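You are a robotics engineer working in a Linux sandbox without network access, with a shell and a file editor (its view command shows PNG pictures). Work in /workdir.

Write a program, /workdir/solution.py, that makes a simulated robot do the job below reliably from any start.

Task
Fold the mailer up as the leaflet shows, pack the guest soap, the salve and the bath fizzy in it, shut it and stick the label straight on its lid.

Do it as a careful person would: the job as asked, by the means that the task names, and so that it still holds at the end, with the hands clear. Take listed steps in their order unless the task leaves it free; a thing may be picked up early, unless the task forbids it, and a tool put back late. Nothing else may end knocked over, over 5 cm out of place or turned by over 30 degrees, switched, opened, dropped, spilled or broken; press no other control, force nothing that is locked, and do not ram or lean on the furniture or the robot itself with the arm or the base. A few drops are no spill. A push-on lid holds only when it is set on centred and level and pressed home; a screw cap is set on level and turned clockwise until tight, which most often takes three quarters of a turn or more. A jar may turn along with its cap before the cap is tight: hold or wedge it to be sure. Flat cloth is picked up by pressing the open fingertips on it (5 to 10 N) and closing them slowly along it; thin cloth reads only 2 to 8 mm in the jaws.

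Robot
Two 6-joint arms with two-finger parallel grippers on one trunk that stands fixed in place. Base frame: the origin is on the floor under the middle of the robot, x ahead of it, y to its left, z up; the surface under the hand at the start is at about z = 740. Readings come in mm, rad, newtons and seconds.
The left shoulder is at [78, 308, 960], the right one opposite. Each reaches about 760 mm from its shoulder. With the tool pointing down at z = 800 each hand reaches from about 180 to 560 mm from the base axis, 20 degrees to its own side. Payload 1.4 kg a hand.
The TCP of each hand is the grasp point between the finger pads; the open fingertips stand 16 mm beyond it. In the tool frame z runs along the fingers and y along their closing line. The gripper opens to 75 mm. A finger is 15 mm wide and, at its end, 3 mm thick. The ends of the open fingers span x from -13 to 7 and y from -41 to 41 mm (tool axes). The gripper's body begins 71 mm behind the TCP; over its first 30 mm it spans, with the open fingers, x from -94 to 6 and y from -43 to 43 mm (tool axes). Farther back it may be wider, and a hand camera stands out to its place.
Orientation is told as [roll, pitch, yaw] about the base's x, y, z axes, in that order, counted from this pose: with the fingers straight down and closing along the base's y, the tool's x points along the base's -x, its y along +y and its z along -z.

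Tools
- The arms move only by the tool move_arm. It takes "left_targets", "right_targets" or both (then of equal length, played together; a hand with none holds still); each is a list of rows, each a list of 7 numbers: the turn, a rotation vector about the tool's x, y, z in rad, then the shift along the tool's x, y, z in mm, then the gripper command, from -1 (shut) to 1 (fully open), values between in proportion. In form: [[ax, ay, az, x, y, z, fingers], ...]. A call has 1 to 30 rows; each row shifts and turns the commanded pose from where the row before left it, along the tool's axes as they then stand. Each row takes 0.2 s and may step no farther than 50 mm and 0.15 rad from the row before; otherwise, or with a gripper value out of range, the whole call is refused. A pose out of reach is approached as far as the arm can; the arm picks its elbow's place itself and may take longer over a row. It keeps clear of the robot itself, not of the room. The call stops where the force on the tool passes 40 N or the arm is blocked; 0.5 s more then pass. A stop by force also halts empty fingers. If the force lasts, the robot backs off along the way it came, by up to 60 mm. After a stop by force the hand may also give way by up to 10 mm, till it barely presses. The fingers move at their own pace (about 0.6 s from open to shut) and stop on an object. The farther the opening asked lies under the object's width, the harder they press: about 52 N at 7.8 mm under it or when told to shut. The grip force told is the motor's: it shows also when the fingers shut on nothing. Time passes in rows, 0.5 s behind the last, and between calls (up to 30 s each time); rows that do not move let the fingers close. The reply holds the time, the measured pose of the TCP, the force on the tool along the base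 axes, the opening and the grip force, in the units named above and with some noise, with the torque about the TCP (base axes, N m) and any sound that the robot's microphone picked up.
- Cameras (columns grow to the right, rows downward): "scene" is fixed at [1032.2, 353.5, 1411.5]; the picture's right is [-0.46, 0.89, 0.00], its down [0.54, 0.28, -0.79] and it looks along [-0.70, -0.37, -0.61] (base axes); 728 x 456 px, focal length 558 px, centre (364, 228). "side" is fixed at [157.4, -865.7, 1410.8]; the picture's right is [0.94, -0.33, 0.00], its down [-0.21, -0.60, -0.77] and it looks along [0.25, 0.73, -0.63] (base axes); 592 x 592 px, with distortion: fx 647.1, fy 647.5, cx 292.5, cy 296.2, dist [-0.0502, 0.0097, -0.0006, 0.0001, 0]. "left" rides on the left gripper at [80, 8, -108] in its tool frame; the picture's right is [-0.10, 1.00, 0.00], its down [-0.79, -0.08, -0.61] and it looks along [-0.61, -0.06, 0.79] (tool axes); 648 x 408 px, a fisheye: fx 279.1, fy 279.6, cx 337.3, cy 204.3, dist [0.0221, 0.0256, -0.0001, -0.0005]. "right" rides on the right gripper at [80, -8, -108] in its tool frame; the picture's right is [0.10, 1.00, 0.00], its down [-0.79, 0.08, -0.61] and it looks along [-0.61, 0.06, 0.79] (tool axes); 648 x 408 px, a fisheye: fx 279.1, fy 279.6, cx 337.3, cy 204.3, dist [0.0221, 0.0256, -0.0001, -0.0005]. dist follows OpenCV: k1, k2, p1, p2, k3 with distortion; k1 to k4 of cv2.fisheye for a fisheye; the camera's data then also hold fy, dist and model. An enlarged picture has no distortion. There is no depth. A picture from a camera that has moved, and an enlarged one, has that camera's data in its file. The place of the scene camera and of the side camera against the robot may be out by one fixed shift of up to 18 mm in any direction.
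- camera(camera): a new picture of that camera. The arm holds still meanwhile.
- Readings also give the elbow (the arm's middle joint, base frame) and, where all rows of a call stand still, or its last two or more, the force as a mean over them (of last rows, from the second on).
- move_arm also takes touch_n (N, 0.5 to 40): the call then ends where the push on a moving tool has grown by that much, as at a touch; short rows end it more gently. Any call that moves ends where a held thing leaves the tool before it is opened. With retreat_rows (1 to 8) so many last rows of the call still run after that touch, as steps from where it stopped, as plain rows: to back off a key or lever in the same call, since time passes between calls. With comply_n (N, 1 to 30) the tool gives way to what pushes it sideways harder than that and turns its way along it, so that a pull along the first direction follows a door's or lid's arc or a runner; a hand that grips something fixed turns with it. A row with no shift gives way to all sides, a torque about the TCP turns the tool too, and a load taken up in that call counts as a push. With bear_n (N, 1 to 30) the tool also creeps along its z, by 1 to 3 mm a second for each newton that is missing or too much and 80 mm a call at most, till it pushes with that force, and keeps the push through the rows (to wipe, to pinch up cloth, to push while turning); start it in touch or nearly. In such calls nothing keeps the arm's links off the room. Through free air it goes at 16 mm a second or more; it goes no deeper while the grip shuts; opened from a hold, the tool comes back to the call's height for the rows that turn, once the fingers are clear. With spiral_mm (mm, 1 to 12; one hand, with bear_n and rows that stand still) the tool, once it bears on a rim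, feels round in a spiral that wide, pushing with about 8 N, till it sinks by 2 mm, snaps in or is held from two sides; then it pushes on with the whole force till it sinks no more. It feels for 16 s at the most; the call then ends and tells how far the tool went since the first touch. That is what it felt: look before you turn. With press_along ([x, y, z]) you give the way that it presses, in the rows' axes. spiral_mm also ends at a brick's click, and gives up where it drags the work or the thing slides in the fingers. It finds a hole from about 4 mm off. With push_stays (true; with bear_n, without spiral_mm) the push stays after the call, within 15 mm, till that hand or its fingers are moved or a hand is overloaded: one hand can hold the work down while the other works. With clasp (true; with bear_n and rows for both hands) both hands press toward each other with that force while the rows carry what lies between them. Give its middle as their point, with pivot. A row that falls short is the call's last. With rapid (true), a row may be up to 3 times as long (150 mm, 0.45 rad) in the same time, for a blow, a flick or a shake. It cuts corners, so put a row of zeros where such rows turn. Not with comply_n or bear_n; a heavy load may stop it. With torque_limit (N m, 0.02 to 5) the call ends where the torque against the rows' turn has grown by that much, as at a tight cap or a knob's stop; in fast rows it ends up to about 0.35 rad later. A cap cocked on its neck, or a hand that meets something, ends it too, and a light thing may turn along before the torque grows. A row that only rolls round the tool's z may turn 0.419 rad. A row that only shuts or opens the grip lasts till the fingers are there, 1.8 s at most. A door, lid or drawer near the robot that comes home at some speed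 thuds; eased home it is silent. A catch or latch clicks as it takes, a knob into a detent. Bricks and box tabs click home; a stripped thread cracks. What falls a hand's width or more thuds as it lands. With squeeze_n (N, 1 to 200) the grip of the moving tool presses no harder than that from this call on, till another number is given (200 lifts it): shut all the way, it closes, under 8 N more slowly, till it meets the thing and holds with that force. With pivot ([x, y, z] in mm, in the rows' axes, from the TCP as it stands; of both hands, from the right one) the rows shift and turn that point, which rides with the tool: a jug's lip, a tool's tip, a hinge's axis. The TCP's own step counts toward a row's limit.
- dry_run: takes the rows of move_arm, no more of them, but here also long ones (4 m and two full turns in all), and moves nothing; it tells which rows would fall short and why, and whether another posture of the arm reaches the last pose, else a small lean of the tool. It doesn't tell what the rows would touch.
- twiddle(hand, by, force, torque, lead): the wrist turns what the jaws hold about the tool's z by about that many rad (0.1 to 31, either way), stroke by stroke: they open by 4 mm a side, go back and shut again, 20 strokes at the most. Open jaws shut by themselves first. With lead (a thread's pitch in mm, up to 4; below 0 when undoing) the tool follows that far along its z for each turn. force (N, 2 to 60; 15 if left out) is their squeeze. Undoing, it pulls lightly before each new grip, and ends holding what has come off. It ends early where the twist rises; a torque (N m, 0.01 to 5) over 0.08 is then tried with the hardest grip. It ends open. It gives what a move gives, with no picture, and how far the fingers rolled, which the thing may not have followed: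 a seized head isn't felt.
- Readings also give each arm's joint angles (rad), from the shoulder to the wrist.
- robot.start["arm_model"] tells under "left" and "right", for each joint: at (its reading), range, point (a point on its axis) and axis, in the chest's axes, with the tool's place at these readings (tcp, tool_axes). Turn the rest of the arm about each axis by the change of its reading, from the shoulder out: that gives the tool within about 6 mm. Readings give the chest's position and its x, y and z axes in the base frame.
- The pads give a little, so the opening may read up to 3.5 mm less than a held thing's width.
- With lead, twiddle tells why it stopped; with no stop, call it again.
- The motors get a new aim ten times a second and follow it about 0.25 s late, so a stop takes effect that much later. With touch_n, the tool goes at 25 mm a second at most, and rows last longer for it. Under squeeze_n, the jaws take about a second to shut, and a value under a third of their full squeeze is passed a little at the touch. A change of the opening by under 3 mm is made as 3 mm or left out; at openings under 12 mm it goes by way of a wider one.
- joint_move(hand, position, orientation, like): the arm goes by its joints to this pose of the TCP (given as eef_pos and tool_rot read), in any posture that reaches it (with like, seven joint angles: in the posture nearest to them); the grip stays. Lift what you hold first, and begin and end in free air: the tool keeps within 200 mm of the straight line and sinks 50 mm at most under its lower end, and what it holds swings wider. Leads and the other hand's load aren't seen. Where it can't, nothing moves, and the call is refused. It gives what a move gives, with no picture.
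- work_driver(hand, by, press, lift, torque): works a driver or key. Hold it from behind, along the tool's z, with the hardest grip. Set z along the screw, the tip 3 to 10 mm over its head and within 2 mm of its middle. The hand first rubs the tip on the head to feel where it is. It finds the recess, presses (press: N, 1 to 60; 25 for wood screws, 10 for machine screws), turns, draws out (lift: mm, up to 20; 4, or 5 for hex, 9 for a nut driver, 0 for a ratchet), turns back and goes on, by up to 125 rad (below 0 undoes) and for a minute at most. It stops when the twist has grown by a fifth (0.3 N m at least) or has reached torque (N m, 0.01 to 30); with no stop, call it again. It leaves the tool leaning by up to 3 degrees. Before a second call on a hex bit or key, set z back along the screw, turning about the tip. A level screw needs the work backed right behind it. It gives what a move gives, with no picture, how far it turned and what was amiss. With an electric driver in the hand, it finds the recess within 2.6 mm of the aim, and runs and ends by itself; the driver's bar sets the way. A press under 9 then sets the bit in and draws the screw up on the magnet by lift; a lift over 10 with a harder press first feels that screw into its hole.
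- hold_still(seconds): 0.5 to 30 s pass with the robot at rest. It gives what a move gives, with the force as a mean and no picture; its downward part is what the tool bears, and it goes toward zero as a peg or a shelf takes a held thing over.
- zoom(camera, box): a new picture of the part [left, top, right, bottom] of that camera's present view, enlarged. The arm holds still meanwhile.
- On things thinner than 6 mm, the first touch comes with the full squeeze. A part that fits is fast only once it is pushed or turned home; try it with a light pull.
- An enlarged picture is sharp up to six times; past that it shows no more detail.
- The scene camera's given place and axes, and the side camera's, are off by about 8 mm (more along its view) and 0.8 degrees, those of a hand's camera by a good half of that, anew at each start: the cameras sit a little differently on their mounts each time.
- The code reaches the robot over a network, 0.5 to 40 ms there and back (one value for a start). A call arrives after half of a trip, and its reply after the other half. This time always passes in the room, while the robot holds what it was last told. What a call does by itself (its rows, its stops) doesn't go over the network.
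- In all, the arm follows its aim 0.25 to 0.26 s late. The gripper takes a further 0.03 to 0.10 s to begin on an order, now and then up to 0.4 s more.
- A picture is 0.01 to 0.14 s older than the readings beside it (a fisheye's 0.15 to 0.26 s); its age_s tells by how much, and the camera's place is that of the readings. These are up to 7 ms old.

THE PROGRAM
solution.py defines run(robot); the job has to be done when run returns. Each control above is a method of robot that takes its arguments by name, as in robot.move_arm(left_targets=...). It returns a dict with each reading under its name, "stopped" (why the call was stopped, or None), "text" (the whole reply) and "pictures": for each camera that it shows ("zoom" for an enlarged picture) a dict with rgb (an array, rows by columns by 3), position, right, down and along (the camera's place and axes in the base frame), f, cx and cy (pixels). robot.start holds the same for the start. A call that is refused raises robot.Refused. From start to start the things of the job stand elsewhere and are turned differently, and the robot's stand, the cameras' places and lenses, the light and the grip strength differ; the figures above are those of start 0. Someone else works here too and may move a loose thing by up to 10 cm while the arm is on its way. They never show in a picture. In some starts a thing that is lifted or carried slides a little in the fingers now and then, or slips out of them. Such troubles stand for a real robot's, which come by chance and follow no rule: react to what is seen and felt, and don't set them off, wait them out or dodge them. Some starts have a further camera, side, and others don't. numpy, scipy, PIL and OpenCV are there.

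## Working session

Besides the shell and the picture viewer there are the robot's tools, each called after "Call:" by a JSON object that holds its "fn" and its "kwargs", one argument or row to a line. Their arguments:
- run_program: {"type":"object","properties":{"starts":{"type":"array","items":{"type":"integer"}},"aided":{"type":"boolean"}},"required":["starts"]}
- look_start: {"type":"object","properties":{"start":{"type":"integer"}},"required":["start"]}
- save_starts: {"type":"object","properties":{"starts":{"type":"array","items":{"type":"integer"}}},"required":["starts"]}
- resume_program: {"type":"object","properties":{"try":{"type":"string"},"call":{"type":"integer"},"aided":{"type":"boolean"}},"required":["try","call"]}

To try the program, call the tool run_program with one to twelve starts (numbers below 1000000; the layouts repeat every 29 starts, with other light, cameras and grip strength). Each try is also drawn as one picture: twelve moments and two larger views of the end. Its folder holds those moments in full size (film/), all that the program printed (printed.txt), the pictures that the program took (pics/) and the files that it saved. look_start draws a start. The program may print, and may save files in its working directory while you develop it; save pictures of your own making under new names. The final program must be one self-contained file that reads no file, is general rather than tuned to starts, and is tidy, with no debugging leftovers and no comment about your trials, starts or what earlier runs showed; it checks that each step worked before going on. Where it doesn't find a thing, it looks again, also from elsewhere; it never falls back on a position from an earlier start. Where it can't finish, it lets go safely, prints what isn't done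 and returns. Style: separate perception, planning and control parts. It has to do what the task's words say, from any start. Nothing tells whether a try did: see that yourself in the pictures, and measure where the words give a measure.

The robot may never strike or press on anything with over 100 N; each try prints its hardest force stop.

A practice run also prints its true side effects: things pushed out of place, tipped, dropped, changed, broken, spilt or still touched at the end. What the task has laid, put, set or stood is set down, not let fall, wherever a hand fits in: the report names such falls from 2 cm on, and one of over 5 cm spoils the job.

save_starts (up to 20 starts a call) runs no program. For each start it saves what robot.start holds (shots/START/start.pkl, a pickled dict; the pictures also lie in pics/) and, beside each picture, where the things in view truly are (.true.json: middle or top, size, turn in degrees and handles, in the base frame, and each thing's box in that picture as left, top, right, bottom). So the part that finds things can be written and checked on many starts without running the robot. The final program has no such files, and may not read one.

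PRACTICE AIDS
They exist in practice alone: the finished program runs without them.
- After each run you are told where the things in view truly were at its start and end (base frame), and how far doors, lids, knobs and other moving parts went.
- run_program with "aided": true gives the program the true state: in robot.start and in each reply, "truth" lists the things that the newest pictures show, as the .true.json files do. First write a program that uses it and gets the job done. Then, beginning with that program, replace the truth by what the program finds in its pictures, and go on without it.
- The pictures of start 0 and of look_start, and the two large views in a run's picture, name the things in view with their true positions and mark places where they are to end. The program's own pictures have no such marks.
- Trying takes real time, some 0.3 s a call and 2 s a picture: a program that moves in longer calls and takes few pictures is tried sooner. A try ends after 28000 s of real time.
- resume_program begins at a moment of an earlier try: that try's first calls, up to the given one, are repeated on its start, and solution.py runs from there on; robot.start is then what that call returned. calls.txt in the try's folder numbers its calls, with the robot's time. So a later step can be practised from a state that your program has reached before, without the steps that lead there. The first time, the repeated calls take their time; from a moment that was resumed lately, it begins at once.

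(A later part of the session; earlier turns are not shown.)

```bash
cd /workdir; ./last.sh
```

```text
runs/007_start3 08:23
z6 L[-63.2   2.7  10.2] F[-2. -7.  2.] g0.0 R[66.4  2.2  8.9] F[0. 0. 2.] g0.0 |  | box [ 417.  -44.  741. -102.    0.]
z4 L[-63.4   2.9   8.8] F[ 0. -4.  1.] g0.0 R[66.7  1.7  6.1] F[ 3. -4.  2.] g0.0 |  | box [ 417.  -44.  741. -102.    0.]
z2 L[-62.7   2.9   6.3] F[-1. -3.  1.] g0.0 R[66.3  2.3  4.8] F[ 1. -0.  2.] g0.0 |  | box [ 417.  -44.  741. -102.    0.]
z0 L[-63.    2.8   5.2] F[-1. -3.  3.] g0.0 R[66.6  1.9  2.6] F[ 2. -3.  4.] g0.0 |  | box [ 417.  -44.  741. -102.    0.]
z-3 L[-62.5   2.4   4. ] F[-2. -4.  6.] g0.0 R[66.2  1.3  1.7] F[ 6. -5. 11.] g0.0 |  | box [ 417.  -44.  741. -102.    0.]
dragged L[-56.1  13.    5.3] F[ 3.  5. -2.] g0.0 R[65.1  8.9  2. ] F[ 5. -3.  8.] g0.0 |  | box [401. -10. 741. -97.   0.]
held L[-56.1  11.4   3.7] F[-1.  0.  9.] g0.0 R[65.2  1.7 49.6] F[-0.  0. -4.] g0.0 |  | box [400. -10. 741. -97.   0.]
CHECKPOINT held call 47
down L[-56.   11.3   3.7] F[-0.  0.  9.] g0.0 R[209.   -1.4  14.4] F[-0. -2.  2.] g30.2 |  | box [400. -10. 741. -97.   0.]
x220 L[-56.1  11.3   3.7] F[-1.  1.  8.] g0.0 R[199.2  -1.7  13.1] F[3. 3. 0.] g30.2 |  | box [400. -10. 741. -97.   0.]
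x217 L[-56.1  11.3   3.7] F[-1. -0.  9.] g0.0 R[196.2  -2.1  13.3] F[ 3.  4. -0.] g30.2 |  | box [400. -10. 741. -97.   0.]
x214 L[-56.1  11.3   3.7] F[-1.  0.  8.] g0.0 R[193.6  -2.2  13.1] F[ 4.  3. -0.] g30.2 |  | box [400. -10. 741. -97.   0.]
a3 L[-56.   11.3   3.5] F[-3. -2. 10.] g0.0 R[192.7  -1.2  18.7] F[ 2.  2. -3.] g30.2 |  | box [400. -10. 741. -97.   0.]
a6 L[-56.   11.3   3.5] F[-4. -3.  9.] g0.0 R[192.5  -0.8  24.7] F[ 2.  1. -3.] g30.2 |  | box [400. -10. 741. -97.   0.]
a10 L[-56.   11.3   3.5] F[-3. -2. 10.] g0.0 R[191.7  -0.9  32.6] F[ 1.  3. -3.] g30.2 |  | box [400. -10. 741. -97.   0.]
a15 L[-56.   11.3   3.5] F[-3. -3.  8.] g0.0 R[189.1  -0.7  42.6] F[-0. -1. -0.] g30.2 |  | box [400. -10. 741. -97.   0.]
a20 L[-56.   11.3   3.5] F[-2. -1.  9.] g0.0 R[186.2  -0.5  51.5] F[ 1. -0. -3.] g30.2 |  | box [400. -10. 741. -97.   0.]
```

View /workdir/tmp/m.png

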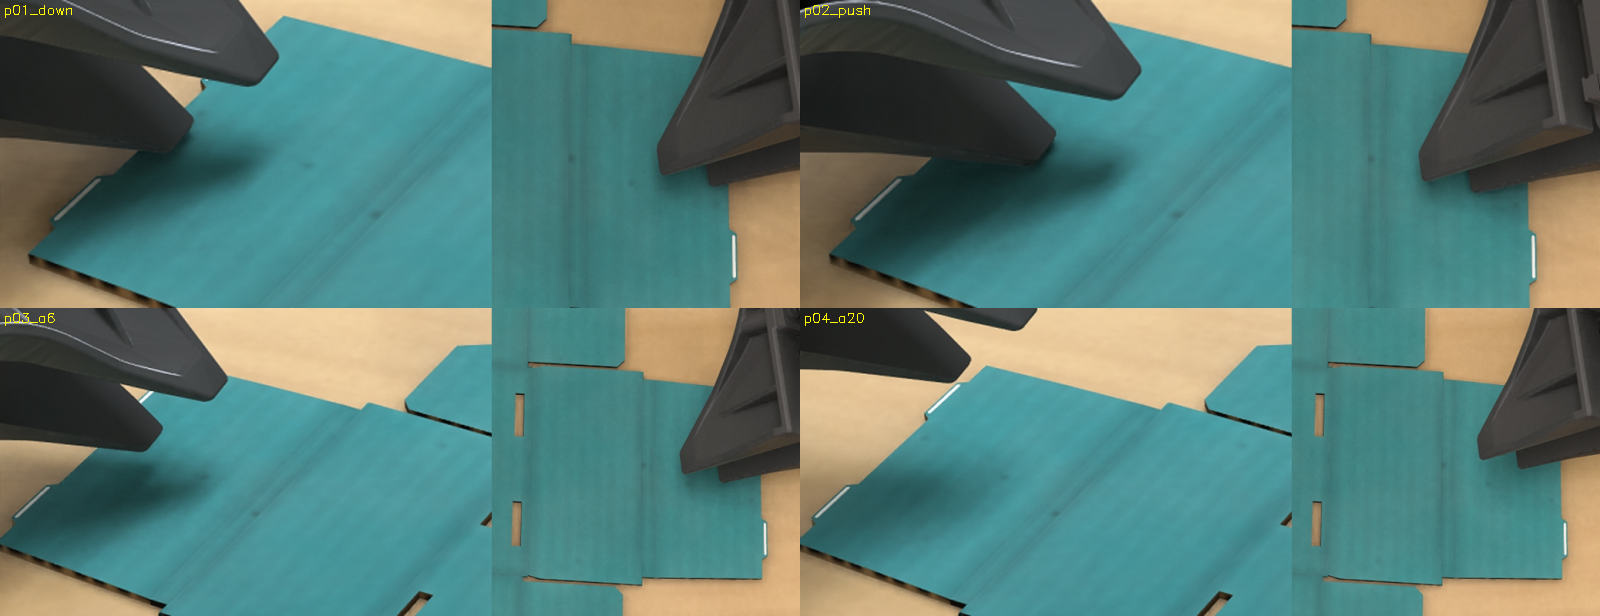

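```bash
cd /workdir; python3 - <<'EOF'
p='src/50_control.py'; s=open(p).read()
s=s.replace("""            steps = [inverse(a) @ b for a, b in zip(trails[hand], trails[hand][1:])]
""","""            tcps = [tip @ pose(-TIP_FROM_TCP) for tip in trails[hand]]
            steps = [inverse(a) @ b for a, b in zip(tcps, tcps[1:])]
""")
open(p,'w').write(s)
p='src/40_plan.py'; s=open(p).read()
i=s.index('def survey_poses')
s=s[:i]+'''def survey_poses(hand, blank):
    """Varied poses from which a hand's camera sees most of the flat blank."""
    side = SIDE[hand]
    x, y, _ = apply(blank, (0, 30, 0))
    frame = on_table(np.clip(x, 320, 420), y, -90)
    wishes = [(0, 30, 150, 0, (0, 0)), (60, 20, 105, 0, (40, 0)), (90, -10, 105, 60, (35, -10)),
              (0, -10, 115, 110, (10, 10)), (-40, 10, 105, 50, (-15, 0)), (0, 40, 110, 10, (0, -25)),
              (90, 30, 105, -50, (15, -10)), (60, 0, 110, -30, (20, 20)), (-30, 10, 105, 20, (30, 10))]
    poses = []
    for aside, ahead, up, turn, lean in wishes:
        for back in range(0, 200, 20):
            wish = frame @ grip((side * (aside + back), ahead - 0.6 * back, up), -90 + side * turn,
                                (side * lean[0], lean[1]))
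            if joint_margin(hand, wish) > 0.2:
                poses.append(wish)
                break
    return poses


'''
open(p,'w').write(s)
p='exp/e4.py'; s=open(p).read()
s=s.replace("rig=job.rig\n","rig=job.rig; job.survey(); checkpoint(job,'survey')\n")
s=s.replace("mv(job,40,Lp(-3),Rp(-3)); status(job,'dragged')","mv(job,40,Lp(-3),Rp(-3)); status(job,'dragged'); tr(job,Lp(120),Rp(120)); refind(job); mv(job,80,Lp(10),Rp(50))")
open(p,'w').write(s)
EOF
cat >> exp/dev.py <<'EOF'
def refind(job):
    ps=[]
    for h in HANDS:
        v=job.rig.look(h); s=locate_camera(v,job.box)
        if s is not None: b=v.pose@inverse(s); ps.append(place_of(b)); say(' refind',h,place_of(b),round(b[2,3],1))
    job.box=on_table(*np.mean(ps,0))
EOF
python3 build.py exp/e4.py
```

```text
(no output)
```

Call:
{"fn": "run_program", "kwargs": {
  "starts": [3],
  "aided": true
}}

```text
start 3: the program ran to its end; ended at 96 s after 96 calls; force stops 1, the hardest at 40 N; side effects: wj mailer is still touched; picture: runs/008_start3/film.png
truly, at the start (base frame, mm): mailer middle [417.0, -44.0, 741.0], turned -102.0 degrees; guest soap middle [525.0, 282.0, 757.0], turned 115.0 degrees; mailer inside top [420.0, -45.0, 743.0], turned -102.0 degrees; salve middle [602.0, 278.0, 756.0], turned 107.0 degrees; bath fizzy middle [620.0, 357.0, 756.0], turned -68.0 degrees; label middle [502.0, -438.0, 815.0], turned -72.0 degrees; body wash bottle middle [249.0, 667.0, 1155.0], turned 3.0 degrees; body wash bottle middle [368.0, 668.0, 1155.0], turned -3.0 degrees; body lotion bottle middle [249.0, 666.0, 842.0], turned 0.0 degrees; body wash bottle middle [309.0, 713.0, 1155.0], turned -1.0 degrees; body lotion bottle middle [132.0, 661.0, 842.0],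 turned 1.0 degrees; body lotion bottle middle [367.0, 664.0, 842.0], turned 1.0 degrees; body lotion bottle middle [310.0, 706.0, 842.0], turned 7.0 degrees; body wash bottle middle [426.0, 713.0, 1155.0], turned 7.0 degrees; body wash bottle middle [485.0, 672.0, 1155.0], turned 0.0 degrees; body lotion bottle middle [74.0, 706.0, 842.0], turned 5.0 degrees
truly, at the end (base frame, mm): mailer middle [406.0, -12.0, 741.0], turned -97.0 degrees; guest soap middle [525.0, 282.0, 757.0], turned 115.0 degrees; mailer inside top [410.0, -13.0, 743.0], turned -97.0 degrees; salve middle [602.0, 278.0, 756.0], turned 107.0 degrees; bath fizzy middle [620.0, 357.0, 756.0], turned -68.0 degrees; label middle [502.0, -438.0, 815.0], turned -72.0 degrees; mailer left outer wall middle [422.0, 114.0, 742.0], turned to 0.1 degrees (shut 90.0, open 0.0); mailer right inner wall middle [383.0, -203.0, 742.0], turned to 0.0 degrees (shut 90.0, open 0.0); mailer right wall top middle [387.0, -171.0, 742.0], turned to -0.0 degrees (shut 90.0, open 0.0); mailer left wall top middle [426.0, 146.0, 742.0], turned to -0.0 degrees (shut 90.0, open 0.0); mailer left front ear middle [337.0, 117.0, 742.0], turned to 0.0 degrees (shut 90.0, open 0.0); mailer right outer wall middle [391.0, -139.0, 742.0], turned to 0.0 degrees (shut 90.0, open 0.0); mailer left back ear middle [504.0, 97.0, 742.0], turned to 0.0 degrees (shut 90.0, open 0.0); mailer left inner wall middle [429.0, 178.0, 742.0], turned to -0.0 degrees (shut 90.0, open 0.0); mailer front wall middle [322.0, -2.0, 742.0], turned to 0.1 degrees (shut 90.0, open 0.0); mailer back wall middle [491.0, -23.0, 741.0], turned to -0.0 degrees (shut 90.0, open 0.0)
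truly, parts that move: mailer right inner wall turns from 90 (shut) to 0 (open) degrees: 0 at the start, 0 to 0 on the way, 0 at the end; mailer right wall top turns from 90 (shut) to 0 (open) degrees: 0 at the start, 0 to 0 on the way, -0 at the end; mailer right front ear turns from 90 (shut) to 0 (open) degrees: -0 at the start, -0 to -0 on the way, 0 at the end; mailer right outer wall turns from 90 (shut) to 0 (open) degrees: -0 at the start, -0 to 0.1 on the way, 0 at the end; mailer right back ear turns from 90 (shut) to 0 (open) degrees: 0 at the start, 0 to 0.1 on the way, 0.1 at the end; mailer left front ear turns from 90 (shut) to 0 (open) degrees: -0 at the start, -0 to -0 on the way, 0 at the end; mailer left inner wall turns from 90 (shut) to 0 (open) degrees: 0 at the start, 0 to 0 on the way, -0 at the end; mailer left wall top turns from 90 (shut) to 0 (open) degrees: 0 at the start, 0 to 0 on the way, -0 at the end
```

```bash
cd /workdir; ./last.sh
```

```text
runs/008_start3 08:25
survey 0.91 18 0.33 [ 416.7  -45.8 -101.7]
CHECKPOINT survey call 64
z6 L[-71.5   0.8   7.9] F[ 1. -0.  2.] g0.0 R[71.  -1.1  6.1] F[ 1. -2.  3.] g0.0 |  | box [ 417.  -44.  741. -102.    0.]
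z4 L[-71.1   0.5   5.9] F[-0. -0.  2.] g0.0 R[70.7 -0.6  4.8] F[ 1. -2.  3.] g0.0 |  | box [ 417.  -44.  741. -102.    0.]
z2 L[-70.9   0.5   4.8] F[-2. -0.  3.] g0.0 R[70.6 -0.6  3.9] F[ 4. -5.  8.] g0.0 |  | box [ 417.  -44.  741. -102.    0.]
z0 L[-70.8   0.2   4. ] F[-1. -2.  7.] g0.0 R[70.5 -0.9  3.4] F[ 6. -5. 12.] g0.0 |  | box [ 417.  -44.  741. -102.    0.]
z-3 L[-70.7   0.2   3.2] F[-3. -6. 11.] g0.0 R[70.4 -1.   2.6] F[ 8. -5. 17.] g0.0 |  | box [ 417.  -44.  741. -102.    0.]
   [72] stops so far: 1, the hardest at 40 N | stopped in row 9 (right hand): the force on the tool passed its limit at 40 N (the readings are from after the stop); the commanded
dragged L[-59.5  18.    6.1] F[-0.  0.  1.] g0.0 R[68.4 12.5  6.5] F[-1. -1.  2.] g0.0 |  | box [406. -11. 742. -97.   0.]
   [73] stops so far: 1, the hardest at 40 N
 refind left [405.6 -11.7 -96.6] 739.2
 refind right [403.2 -12.1 -96.6] 740.8
   [76] stops so far: 1, the hardest at 40 N
   [77] stops so far: 1, the hardest at 40 N
held L[-73.9   0.8   4.4] F[-4. -6.  9.] g0.0 R[67.3  5.5 58. ] F[ 1. -1.  3.] g0.0 |  | box [406. -12. 741. -97.   0.]
   [78] stops so far: 1, the hardest at 40 N
CHECKPOINT held call 78
   [79] stops so far: 1, the hardest at 40 N
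   [80] stops so far: 1, the hardest at 40 N
down L[-72.9   1.1   4.4] F[-3. -4.  8.] g0.0 R[217.7   7.4  15.4] F[ 0. -2.  2.] g30.2 |  | box [406. -13. 741. -97.   0.]
   [83] stops so far: 1, the hardest at 40 N
x220 L[-72.9   1.1   4.4] F[-3. -4.  9.] g0.0 R[208.1   7.7  14.3] F[2. 4. 0.] g30.2 |  | box [406. -13. 741. -97.   0.]
   [84] stops so far: 1, the hardest at 40 N
x217 L[-72.9   1.1   4.4] F[-3. -5.  9.] g0.0 R[207.4   7.3  14.1] F[7. 4. 1.] g30.2 |  | box [406. -13. 741. -97.   0.]
   [85] stops so far: 1, the hardest at 40 N
x214 L[-73.1   1.2   4.3] F[-4. -4.  8.] g0.0 R[206.3   7.4  14.1] F[11.  4.  4.] g30.2 |  | box [406. -12. 741. -97.   0.]
   [88] stops so far: 1, the hardest at 40 N
a3 L[-72.9   1.2   4.4] F[-4. -3.  8.] g0.0 R[202.3   8.   19.3] F[ 1.  4. -2.] g30.2 |  | box [406. -12. 741. -97.   0.]
   [89] stops so far: 1, the hardest at 40 N
a6 L[-72.9   1.2   4.5] F[-3. -4.  9.] g0.0 R[202.    8.   25.4] F[ 1.  3. -3.] g30.2 |  | box [406. -12. 741. -97.   0.]
   [92] stops so far: 1, the hardest at 40 N
a10 L[-72.9   1.2   4.5] F[-3. -5.  8.] g0.0 R[201.1   7.7  32.7] F[ 1.  1. -3.] g30.2 |  | box [406. -12. 741. -97.   0.]
   [93] stops so far: 1, the hardest at 40 N
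a15 L[-72.9   1.2   4.5] F[-3. -4.  9.] g0.0 R[198.6   7.6  43.5] F[ 1. -0. -3.] g30.2 |  | box [406. -12. 741. -97.   0.]
   [94] stops so far: 1, the hardest at 40 N
a20 L[-72.9   1.2   4.5] F[-4. -4.  8.] g0.0 R[196.1   7.4  52.6] F[ 1.  4. -2.] g30.2 |  | box [406. -12. 741. -97.   0.]
```

View /workdir/tmp/m.png

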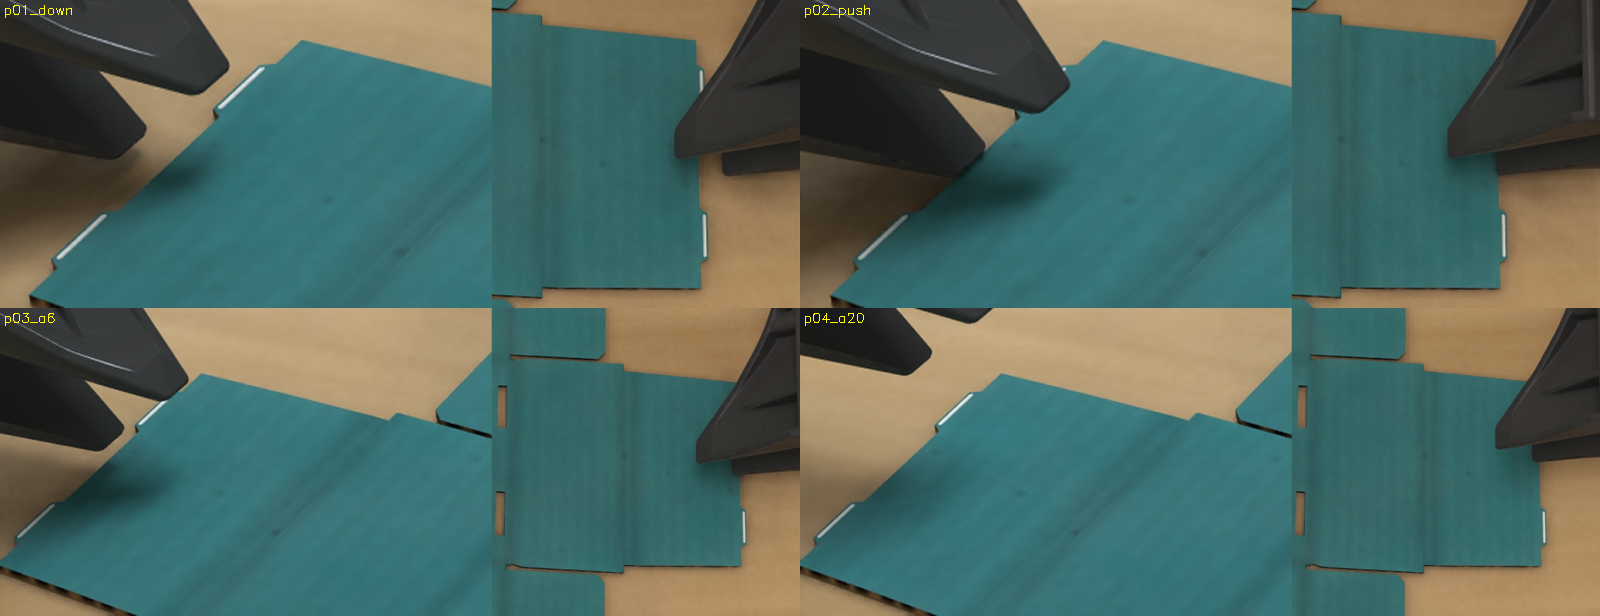

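```bash
cd /workdir; sed -i "s/'right joints','taken')/'right joints','taken','stops so far')/" exp/dev.py
cat >> exp/dev.py <<'EOF'
REC=[]
_play=Rig.play
def play(self,aims,**o):
    r=_play(self,aims,**o)
    for h in aims: REC.append((h,self.command[h],self.read(h),self.force(h),np.array(self.readings[h+'_ft_torque']),r))
    pickle.dump(REC,open('rec.pkl','wb')); return r
Rig.play=play
EOF
cat > exp/e4.py <<'EOF'
def run(robot):
    job=begin(robot); rig=job.rig
    Lp=lambda z:grip((-70,0,z),-90,(-25,-10)); Rp=lambda z:grip((200,0,z),-90,(25,0))
    tr(job,Lp(60),Rp(60)); mv(job,80,Lp(10)); mv(job,30,Lp(-3))
    checkpoint(job,'held')
    G=30
    for l in (45,20,0):
        F=lambda x,z:(fing(grip((x,0,z),-90,(l,0)),G,(1,0,0)),G)
        mv(job,150,R=[F(230,50),F(230,8)]); mv(job,30,R=F(226,-1)); status(job,'down',['right'])
        for x in (220,217,214): mv(job,20,R=F(x,-1)); status(job,f'x{x}',['right'])
        peek(job,'push',(210,0,10),40)
        for a in (1,2,4,10,20):
            mv(job,20,R=F(98+116*cosd(a),116*sind(a))); status(job,f'a{a}',['right'])
            if a in(10,): peek(job,f'a{a}',(190,0,20),60)
        mv(job,50,R=F(235,45)); status(job,'free',['right'])
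EOF
python3 build.py exp/e4.py runs/008_start3/ck_survey.pkl
```

```text
resume at call 64
```

Call:
{"fn": "resume_program", "kwargs": {
  "try": "008_start3",
  "call": 64,
  "aided": true
}}

```text
start 3: the program ran to its end; ended at 110 s after 49 calls; force stops 0; side effects: wj mailer is still touched; picture: runs/009_start3/film.png
truly, at the start (base frame, mm): mailer middle [417.0, -44.0, 741.0], turned -102.0 degrees; guest soap middle [525.0, 282.0, 757.0], turned 115.0 degrees; mailer inside top [420.0, -45.0, 743.0], turned -102.0 degrees; salve middle [602.0, 278.0, 756.0], turned 107.0 degrees; bath fizzy middle [620.0, 357.0, 756.0], turned -68.0 degrees; label middle [502.0, -438.0, 815.0], turned -72.0 degrees; body wash bottle middle [249.0, 667.0, 1155.0], turned 3.0 degrees; body wash bottle middle [368.0, 668.0, 1155.0], turned -3.0 degrees; body lotion bottle middle [249.0, 666.0, 842.0], turned 0.0 degrees; body wash bottle middle [309.0, 713.0, 1155.0], turned -1.0 degrees; body lotion bottle middle [132.0, 661.0, 842.0], turned 1.0 degrees; body lotion bottle middle [367.0, 664.0, 842.0], turned 1.0 degrees; body lotion bottle middle [310.0, 706.0, 842.0], turned 7.0 degrees; body wash bottle middle [426.0, 713.0, 1155.0], turned 7.0 degrees; body wash bottle middle [485.0, 672.0, 1155.0], turned 0.0 degrees; body lotion bottle middle [74.0, 706.0, 842.0], turned 5.0 degrees
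truly, at the end (base frame, mm): mailer middle [417.0, -45.0, 741.0], turned -102.0 degrees; guest soap middle [525.0, 282.0, 757.0], turned 115.0 degrees; mailer inside top [421.0, -46.0, 743.0], turned -102.0 degrees; salve middle [602.0, 278.0, 756.0], turned 107.0 degrees; bath fizzy middle [620.0, 357.0, 756.0], turned -68.0 degrees; label middle [502.0, -438.0, 815.0], turned -72.0 degrees; mailer left outer wall middle [443.0, 80.0, 742.0], turned to 0.0 degrees (shut 90.0, open 0.0); mailer right inner wall middle [378.0, -233.0, 742.0], turned to 0.0 degrees (shut 90.0, open 0.0); mailer left wall top middle [449.0, 111.0, 742.0], turned to -0.0 degrees (shut 90.0, open 0.0); mailer right wall top middle [385.0, -202.0, 742.0], turned to -0.0 degrees (shut 90.0, open 0.0); mailer left front ear middle [359.0, 89.0, 742.0], turned to 0.0 degrees (shut 90.0, open 0.0); mailer left back ear middle [523.0, 55.0, 742.0], turned to 0.0 degrees (shut 90.0, open 0.0); mailer right outer wall middle [391.0, -170.0, 742.0], turned to 0.0 degrees (shut 90.0, open 0.0); mailer front wall middle [333.0, -28.0, 742.0], turned to 0.0 degrees (shut 90.0, open 0.0); mailer left inner wall middle [455.0, 143.0, 742.0], turned to -0.0 degrees (shut 90.0, open 0.0); mailer back wall middle [501.0, -62.0, 742.0], turned to -0.0 degrees (shut 90.0, open 0.0)
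truly, parts that move: mailer right inner wall turns from 90 (shut) to 0 (open) degrees: 0 at the start, 0 to 0 on the way, 0 at the end; mailer right wall top turns from 90 (shut) to 0 (open) degrees: 0 at the start, 0 to 0 on the way, -0 at the end; mailer right front ear turns from 90 (shut) to 0 (open) degrees: -0 at the start, -0 to -0 on the way, 0 at the end; mailer right outer wall turns from 90 (shut) to 0 (open) degrees: -0 at the start, -0 to -0 on the way, 0 at the end; mailer right back ear turns from 90 (shut) to 0 (open) degrees: 0 at the start, 0 to 0 on the way, 0 at the end; mailer left front ear turns from 90 (shut) to 0 (open) degrees: -0 at the start, -0 to -0 on the way, 0 at the end; mailer left inner wall turns from 90 (shut) to 0 (open) degrees: 0 at the start, 0 to 0 on the way, -0 at the end; mailer left wall top turns from 90 (shut) to 0 (open) degrees: 0 at the start, 0 to 0 on the way, -0 at the end
```

```bash
cd /workdir; ./last.sh
```

```text
runs/009_start3 08:28
CHECKPOINT held call 68
down R[217.3  -0.2  11.4] F[ 2. -2.  9.] g30.2 |  | box [ 417.  -45.  741. -102.    0.]
x220 R[213.3  -0.3  11.5] F[7. 2. 8.] g30.2 |  | box [ 417.  -45.  741. -102.    0.]
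x217 R[209.6  -0.   11.3] F[8. 1. 8.] g30.2 |  | box [ 417.  -45.  741. -102.    0.]
x214 R[206.4  -1.4  11.1] F[7. 2. 7.] g30.2 |  | box [ 417.  -44.  741. -102.    0.]
a1 R[206.6  -1.5  11.6] F[6. 3. 1.] g30.2 |  | box [ 417.  -44.  741. -102.    0.]
a2 R[206.7  -1.4  12.3] F[ 5.  4. -2.] g30.5 |  | box [ 417.  -44.  741. -102.    0.]
a4 R[204.8  -1.4  15.5] F[ 1.  3. -3.] g30.2 |  | box [ 417.  -44.  741. -102.    0.]
a10 R[203.7  -0.8  27.3] F[ 1.  2. -3.] g30.2 |  | box [ 417.  -45.  741. -102.    0.]
a20 R[198.4  -0.6  46.8] F[-0.  1. -3.] g30.2 |  | box [ 417.  -45.  741. -102.    0.]
free R[225.3  -1.2  54.2] F[-1. -2. -1.] g30.2 |  | box [ 417.  -45.  741. -102.    0.]
down R[211.8  -1.9   4.8] F[ 1. -1.  2.] g30.2 |  | box [ 417.  -45.  741. -102.    0.]
x220 R[210.8  -2.2   4.8] F[ 5. -1.  6.] g30.5 |  | box [ 417.  -45.  741. -102.    0.]
x217 R[210.5  -2.3   4.4] F[ 7. -0.  5.] g30.5 |  | box [ 417.  -45.  741. -102.    0.]
x214 R[207.2  -2.3   4.5] F[7. 0. 7.] g30.5 |  | box [ 417.  -45.  741. -102.    0.]
a1 R[203.7  -2.6   5.8] F[ 2. -2. -0.] g30.2 |  | box [ 417.  -45.  741. -102.    0.]
a2 R[203.7  -1.8   7.2] F[ 1.  3. -2.] g30.5 |  | box [ 417.  -45.  741. -102.    0.]
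a4 R[202.2  -1.   10.9] F[-0.  0. -2.] g30.2 |  | box [ 417.  -45.  741. -102.    0.]
a10 R[199.9  -0.4  23.3] F[ 1. -0. -2.] g30.2 |  | box [ 417.  -45.  741. -102.    0.]
a20 R[194.9  -1.1  42.8] F[ 1.  0. -3.] g30.2 |  | box [ 417.  -45.  741. -102.    0.]
free R[222.2  -0.3  48.5] F[ 0.  3. -2.] g30.2 |  | box [ 417.  -45.  741. -102.    0.]
down R[211.1  -1.    1.1] F[ 2. -2.  4.] g30.2 |  | box [ 417.  -45.  741. -102.    0.]
x220 R[210.2  -1.5   1.6] F[ 4. -4.  6.] g30.2 |  | box [ 417.  -45.  741. -102.    0.]
x217 R[209.6  -1.3   1.8] F[5. 1. 7.] g30.0 |  | box [ 417.  -45.  741. -102.    0.]
x214 R[209.3  -1.4   1.7] F[ 7. -2. 10.] g30.0 |  | box [ 417.  -45.  741. -102.    0.]
a1 R[201.9  -1.9   2.5] F[ 1. -1.  0.] g30.2 |  | box [ 417.  -45.  741. -102.    0.]
a2 R[201.2  -1.6   2.8] F[ 0.  0. -1.] g30.2 |  | box [ 417.  -45.  741. -102.    0.]
a4 R[200.9  -0.    6.7] F[-1.  3. -3.] g30.2 |  | box [ 417.  -45.  741. -102.    0.]
a10 R[199.   -0.4  18.4] F[ 2.  1. -4.] g30.2 |  | box [ 417.  -45.  741. -102.    0.]
a20 R[193.8  -0.2  38. ] F[ 1. -0. -2.] g30.2 |  | box [ 417.  -45.  741. -102.    0.]
free R[221.2   0.1  43.8] F[-2.  4. -1.] g30.2 |  | box [ 417.  -45.  741. -102.    0.]
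```

View /workdir/tmp/m.png

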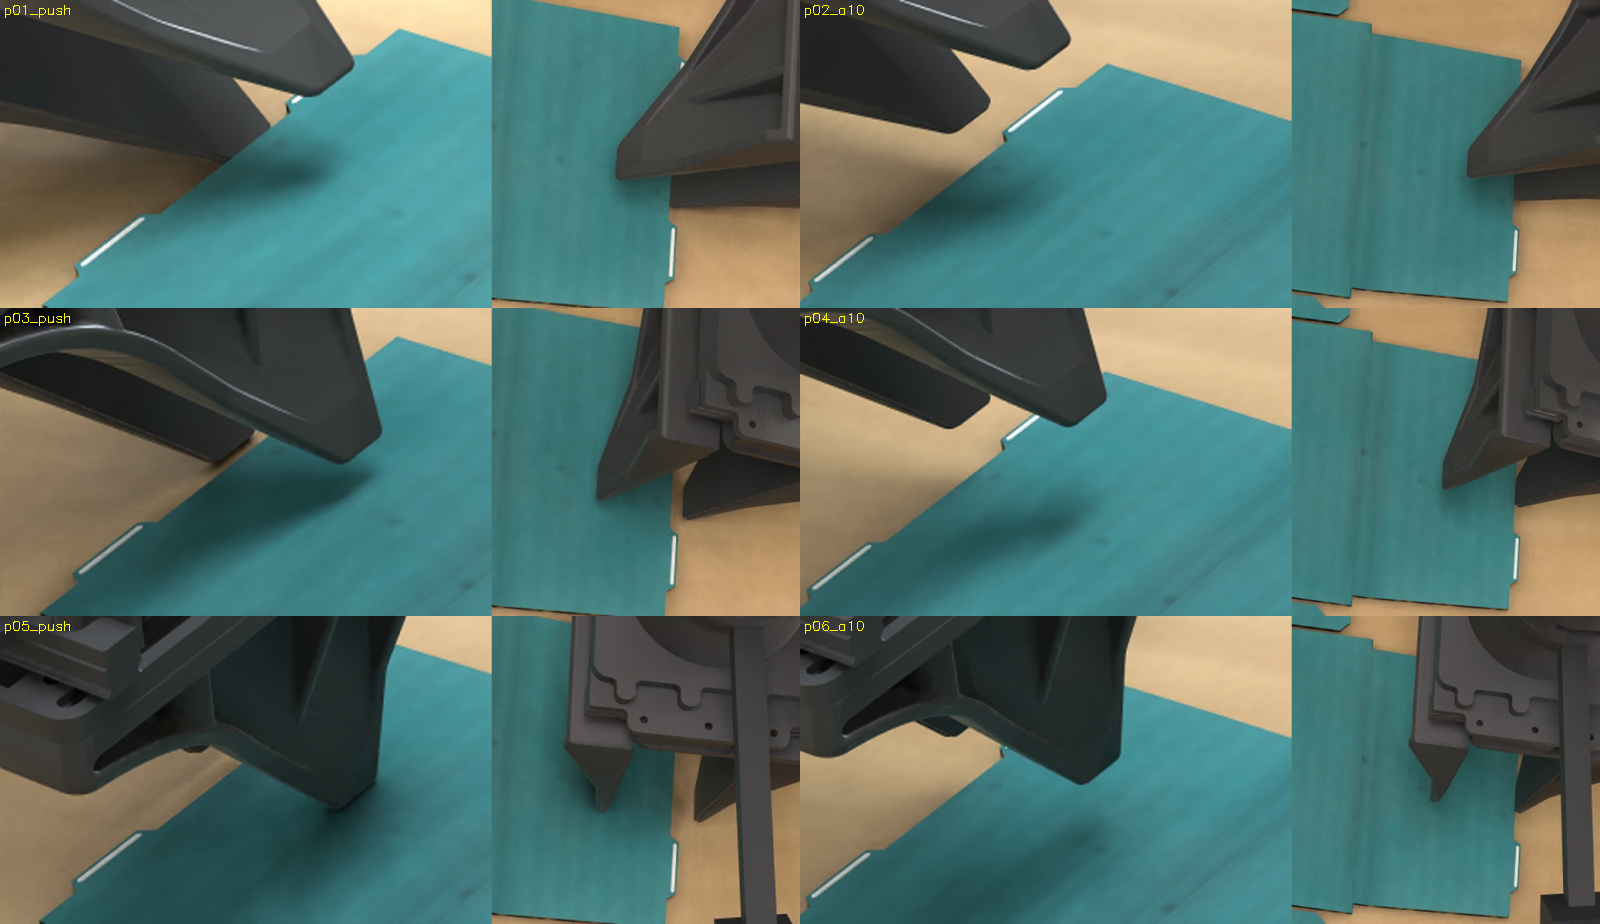

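```bash
cd /workdir; cat > exp/e4.py <<'EOF'
def run(robot):
    job=begin(robot); rig=job.rig
    Lp=lambda z:grip((-70,0,z),-90,(-25,-10))
    mv(job,30,Lp(-6))
    G=30
    for l,X in ((20,208),(45,208),(62,208)):
        F=lambda x,z:(fing(grip((x,0,z),-90,(l,0)),G,(1,0,0)),G)
        mv(job,150,R=[F(235,50),F(235,8)]); mv(job,30,R=F(226,0)); status(job,'down')
        for x in (214,X): mv(job,20,R=F(x,0)); status(job,f'x{x}',['right'])
        peek(job,'push',(210,0,10),40)
        for a in (2,4,10,20):
            mv(job,20,R=F(98+(X-98)*cosd(a),(X-98)*sind(a))); status(job,f'a{a}',['right'])
            if a in(10,): peek(job,f'a{a}',(190,0,20),60)
        mv(job,50,R=F(245,45)); status(job,'free',['right'])
EOF
python3 build.py exp/e4.py runs/009_start3/ck_held.pkl
```

```text
resume at call 68
```

Call:
{"fn": "resume_program", "kwargs": {
  "try": "009_start3",
  "call": 68,
  "aided": true
}}

```text
start 3: the program ran to its end; ended at 108 s after 40 calls; force stops 0; side effects: wj mailer is still touched; picture: runs/010_start3/film.png
truly, at the start (base frame, mm): mailer middle [417.0, -44.0, 741.0], turned -102.0 degrees; guest soap middle [525.0, 282.0, 757.0], turned 115.0 degrees; mailer inside top [420.0, -45.0, 743.0], turned -102.0 degrees; salve middle [602.0, 278.0, 756.0], turned 107.0 degrees; bath fizzy middle [620.0, 357.0, 756.0], turned -68.0 degrees; label middle [502.0, -438.0, 815.0], turned -72.0 degrees; body wash bottle middle [249.0, 667.0, 1155.0], turned 3.0 degrees; body wash bottle middle [368.0, 668.0, 1155.0], turned -3.0 degrees; body lotion bottle middle [249.0, 666.0, 842.0], turned 0.0 degrees; body wash bottle middle [309.0, 713.0, 1155.0], turned -1.0 degrees; body lotion bottle middle [132.0,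 661.0, 842.0], turned 1.0 degrees; body lotion bottle middle [367.0, 664.0, 842.0], turned 1.0 degrees; body lotion bottle middle [310.0, 706.0, 842.0], turned 7.0 degrees; body wash bottle middle [426.0, 713.0, 1155.0], turned 7.0 degrees; body wash bottle middle [485.0, 672.0, 1155.0], turned 0.0 degrees; body lotion bottle middle [74.0, 706.0, 842.0], turned 5.0 degrees
truly, at the end (base frame, mm): mailer middle [417.0, -44.0, 741.0], turned -102.0 degrees; guest soap middle [525.0, 282.0, 757.0], turned 115.0 degrees; mailer inside top [421.0, -45.0, 743.0], turned -102.0 degrees; salve middle [602.0, 278.0, 756.0], turned 107.0 degrees; bath fizzy middle [620.0, 357.0, 756.0], turned -68.0 degrees; label middle [475.0, -451.0, 791.0], turned -85.0 degrees; mailer left outer wall middle [444.0, 80.0, 742.0], turned to 0.0 degrees (shut 90.0, open 0.0); mailer left wall top middle [450.0, 112.0, 742.0], turned to -0.0 degrees (shut 90.0, open 0.0); mailer left front ear middle [360.0, 90.0, 742.0], turned to 0.0 degrees (shut 90.0, open 0.0); mailer right inner wall middle [378.0, -232.0, 742.0], turned to 0.2 degrees (shut 90.0, open 0.0); mailer left back ear middle [524.0, 55.0, 742.0], turned to 0.0 degrees (shut 90.0, open 0.0); mailer front wall middle [334.0, -27.0, 742.0], turned to 0.0 degrees (shut 90.0, open 0.0); mailer left inner wall middle [457.0, 143.0, 742.0], turned to -0.0 degrees (shut 90.0, open 0.0); mailer right wall top middle [384.0, -201.0, 742.0], turned to 0.2 degrees (shut 90.0, open 0.0); mailer back wall middle [501.0, -62.0, 741.0], turned to -0.0 degrees (shut 90.0, open 0.0); mailer right outer wall middle [391.0, -169.0, 742.0], turned to 0.4 degrees (shut 90.0, open 0.0)
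truly, parts that move: mailer right inner wall turns from 90 (shut) to 0 (open) degrees: 0 at the start, 0 to 7.7 on the way, 0.2 at the end; mailer right wall top turns from 90 (shut) to 0 (open) degrees: 0 at the start, -0.1 to 8.3 on the way, 0.2 at the end; mailer right front ear turns from 90 (shut) to 0 (open) degrees: -0 at the start, -0 to -0 on the way, 0 at the end; mailer right outer wall turns from 90 (shut) to 0 (open) degrees: -0 at the start, -0 to 8.6 on the way, 0.4 at the end; mailer left front ear turns from 90 (shut) to 0 (open) degrees: -0 at the start, -0 to -0 on the way, 0 at the end; mailer right back ear turns from 90 (shut) to 0 (open) degrees: 0 at the start, 0 to 0 on the way, 0 at the end; mailer left inner wall turns from 90 (shut) to 0 (open) degrees: 0 at the start, 0 to 0 on the way, -0 at the end; mailer left wall top turns from 90 (shut) to 0 (open) degrees: 0 at the start, 0 to 0 on the way, -0 at the end
```

```bash
cd /workdir; ./last.sh
```

```text
runs/010_start3 08:29
down L[-70.6   0.2   2.7] F[-4. -1. 13.] g0.0 R[211.4  -1.2   6.8] F[1. 1. 3.] g30.0 |  | box [ 417.  -45.  741. -102.    0.]
x214 R[203.2  -1.7   4.7] F[ 4. -1.  3.] g30.2 |  | box [ 417.  -45.  741. -102.    0.]
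x208 R[202.2  -2.2   4.1] F[6. 2. 8.] g30.2 |  | box [ 417.  -45.  741. -102.    0.]
a2 R[202.3  -1.6   5.3] F[ 3.  6. -3.] g30.2 |  | box [ 417.  -45.  741. -102.    0.]
a4 R[202.2  -1.7   8.5] F[ 4.  0. -3.] g30.2 | ro=2 | box [ 417.  -45.  741. -102.    0.]
a10 R[201.4  -1.7  19.8] F[ 3.  1. -3.] g30.2 | ri=3 rt=3 ro=4 | box [ 417.  -45.  741. -102.    0.]
a20 R[196.3  -1.9  38.5] F[ 5.  3. -1.] g30.2 | ri=8 rt=8 ro=9 | box [ 417.  -45.  741. -102.    0.]
free R[232.2  -1.   47.8] F[-0.  1. -3.] g30.0 |  | box [ 417.  -45.  741. -102.    0.]
down L[-70.3   0.3   2.6] F[-4. -2. 14.] g0.0 R[217.5  -0.2  11.5] F[4. 2. 6.] g30.0 |  | box [ 417.  -45.  741. -102.    0.]
x214 R[207.4  -0.6  11.3] F[6. 0. 5.] g30.0 |  | box [ 417.  -45.  741. -102.    0.]
x208 R[204.3  -2.2  11. ] F[13. -1. 11.] g30.0 |  | box [ 417.  -43.  741. -102.    0.]
a2 R[204.5  -1.9  11.5] F[10.  2.  5.] g30.2 |  | box [ 417.  -43.  741. -102.    0.]
a4 R[204.6  -2.4  12.1] F[ 8.  4. -2.] g30.2 |  | box [ 417.  -43.  741. -102.    0.]
a10 R[198.3  -0.9  26.1] F[ 1.  5. -5.] g30.0 |  | box [ 417.  -43.  741. -102.    0.]
a20 R[192.8  -1.   45.4] F[ 1. -0. -4.] g30.0 |  | box [ 417.  -43.  741. -102.    0.]
free R[234.5  -0.6  55.4] F[-2. -5.  2.] g30.0 |  | box [ 417.  -43.  741. -102.    0.]
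   [96] the right forearm leant on something, up to 37 N | hardest press of base, trunk or arm so far: 37 N
   [97] the right forearm leant on something, up to 47 N | hardest press of base, trunk or arm so far: 46 N | stopped in row 3 (right hand): the arm was blocked (forearm on somet
down L[-70.3   1.4   4.6] F[-2. -2.  3.] g0.0 R[223.8  -2.2  20.6] F[-0. -1. -3.] g30.0 |  | box [ 417.  -44.  741. -102.    0.]
   [98] hardest press of base, trunk or arm so far: 46 N
x214 R[208.   -4.5  21.7] F[ 2.  2. -2.] g30.0 |  | box [ 417.  -44.  741. -102.    0.]
   [99] hardest press of base, trunk or arm so far: 46 N
x208 R[202.   -4.4  21.6] F[ 3.  3. -2.] g30.0 |  | box [ 417.  -44.  741. -102.    0.]
   [102] hardest press of base, trunk or arm so far: 46 N
a2 R[202.2  -3.   24.3] F[ 1.  3. -3.] g30.0 |  | box [ 417.  -44.  741. -102.    0.]
   [103] hardest press of base, trunk or arm so far: 46 N
a4 R[202.   -2.5  28.5] F[ 3.  3. -3.] g30.0 |  | box [ 417.  -44.  741. -102.    0.]
   [104] hardest press of base, trunk or arm so far: 46 N
a10 R[200.7  -2.5  40. ] F[ 1.  0. -3.] g30.0 |  | box [ 417.  -44.  741. -102.    0.]
   [107] hardest press of base, trunk or arm so far: 46 N
a20 R[194.9  -2.1  57.9] F[ 1.  2. -2.] g30.0 |  | box [ 417.  -44.  741. -102.    0.]
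   [108] hardest press of base, trunk or arm so far: 46 N
free R[237.2  -0.7  69.8] F[-2. -4.  2.] g30.0 |  | box [ 417.  -44.  741. -102.    0.]
```

View /workdir/tmp/m.png

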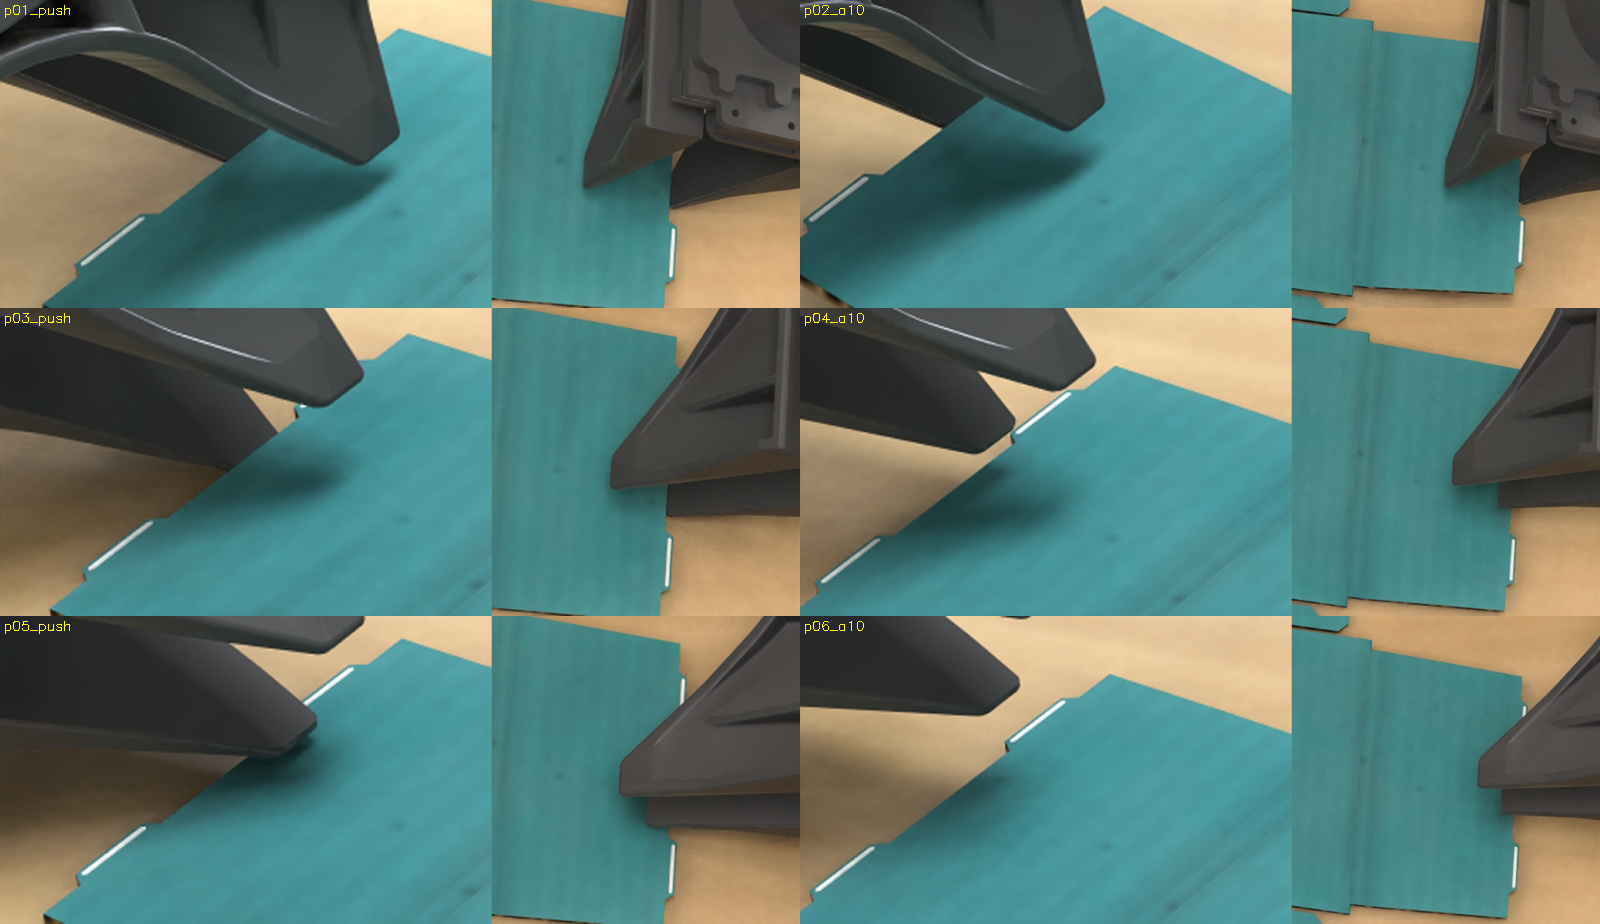

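```bash
cd /workdir; sed -i "s/'taken','stops so far')/'taken','stops so far','hardest press')/" exp/dev.py
cat > exp/e5.py <<'EOF'
def run(robot):
    job=begin(robot); rig=job.rig
    Lp=lambda z:grip((-30,25,z),-150,(-30,0))
    F=lambda y,z,l=25:grip((35,y,z),0,(10,-l))
    A=lambda a,r,l=25:F(-56.5-r*cosd(a),1.5+r*sind(a),l)
    tr(job,Lp(60),F(-125,60)); mv(job,80,Lp(10),F(-125,8)); mv(job,30,Lp(-5),F(-122,0))
    mv(job,20,R=F(-106,0)); peek(job,'push',(20,-90,10),60); status(job,'push')
    for a in (10,25,45,60):
        mv(job,20,R=A(a,50)); status(job,f'a{a}',['right'])
    peek(job,'a60',(20,-90,10),60)
    mv(job,60,R=[A(60,75),A(20,85)]); status(job,'free',['right'])
    for t in (2,5,10): rig.wait(t); status(job,f'wait{t}',[])
    checkpoint(job,'f60')
    for top in (90,120,150):
        a0=tangles(job)['front']
        mv(job,60,R=[A(a0,75),A(a0-4,62),A(a0-4,50)]+[A(a,50) for a in np.arange(a0+5,70,8)]); status(job,'up',['right'])
        mv(job,60,R=[A(55,56),A(60,45)]+[A(a,45) for a in np.arange(70,top+1,10)]); status(job,f'top{top}',['right'])
        peek(job,f'top{top}',(20,-70,10),70)
        mv(job,80,R=[A(a,45) for a in np.arange(top,59,-15)]+[A(50,80),A(20,85)]); status(job,'free',['right'])
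        for t in (2,10): rig.wait(t); status(job,f'wait{t}',[])
    for t in (30,30): rig.wait(t); status(job,f'wait{t}',[])
EOF
python3 build.py exp/e5.py runs/008_start3/ck_survey.pkl
```

```text
resume at call 64
```

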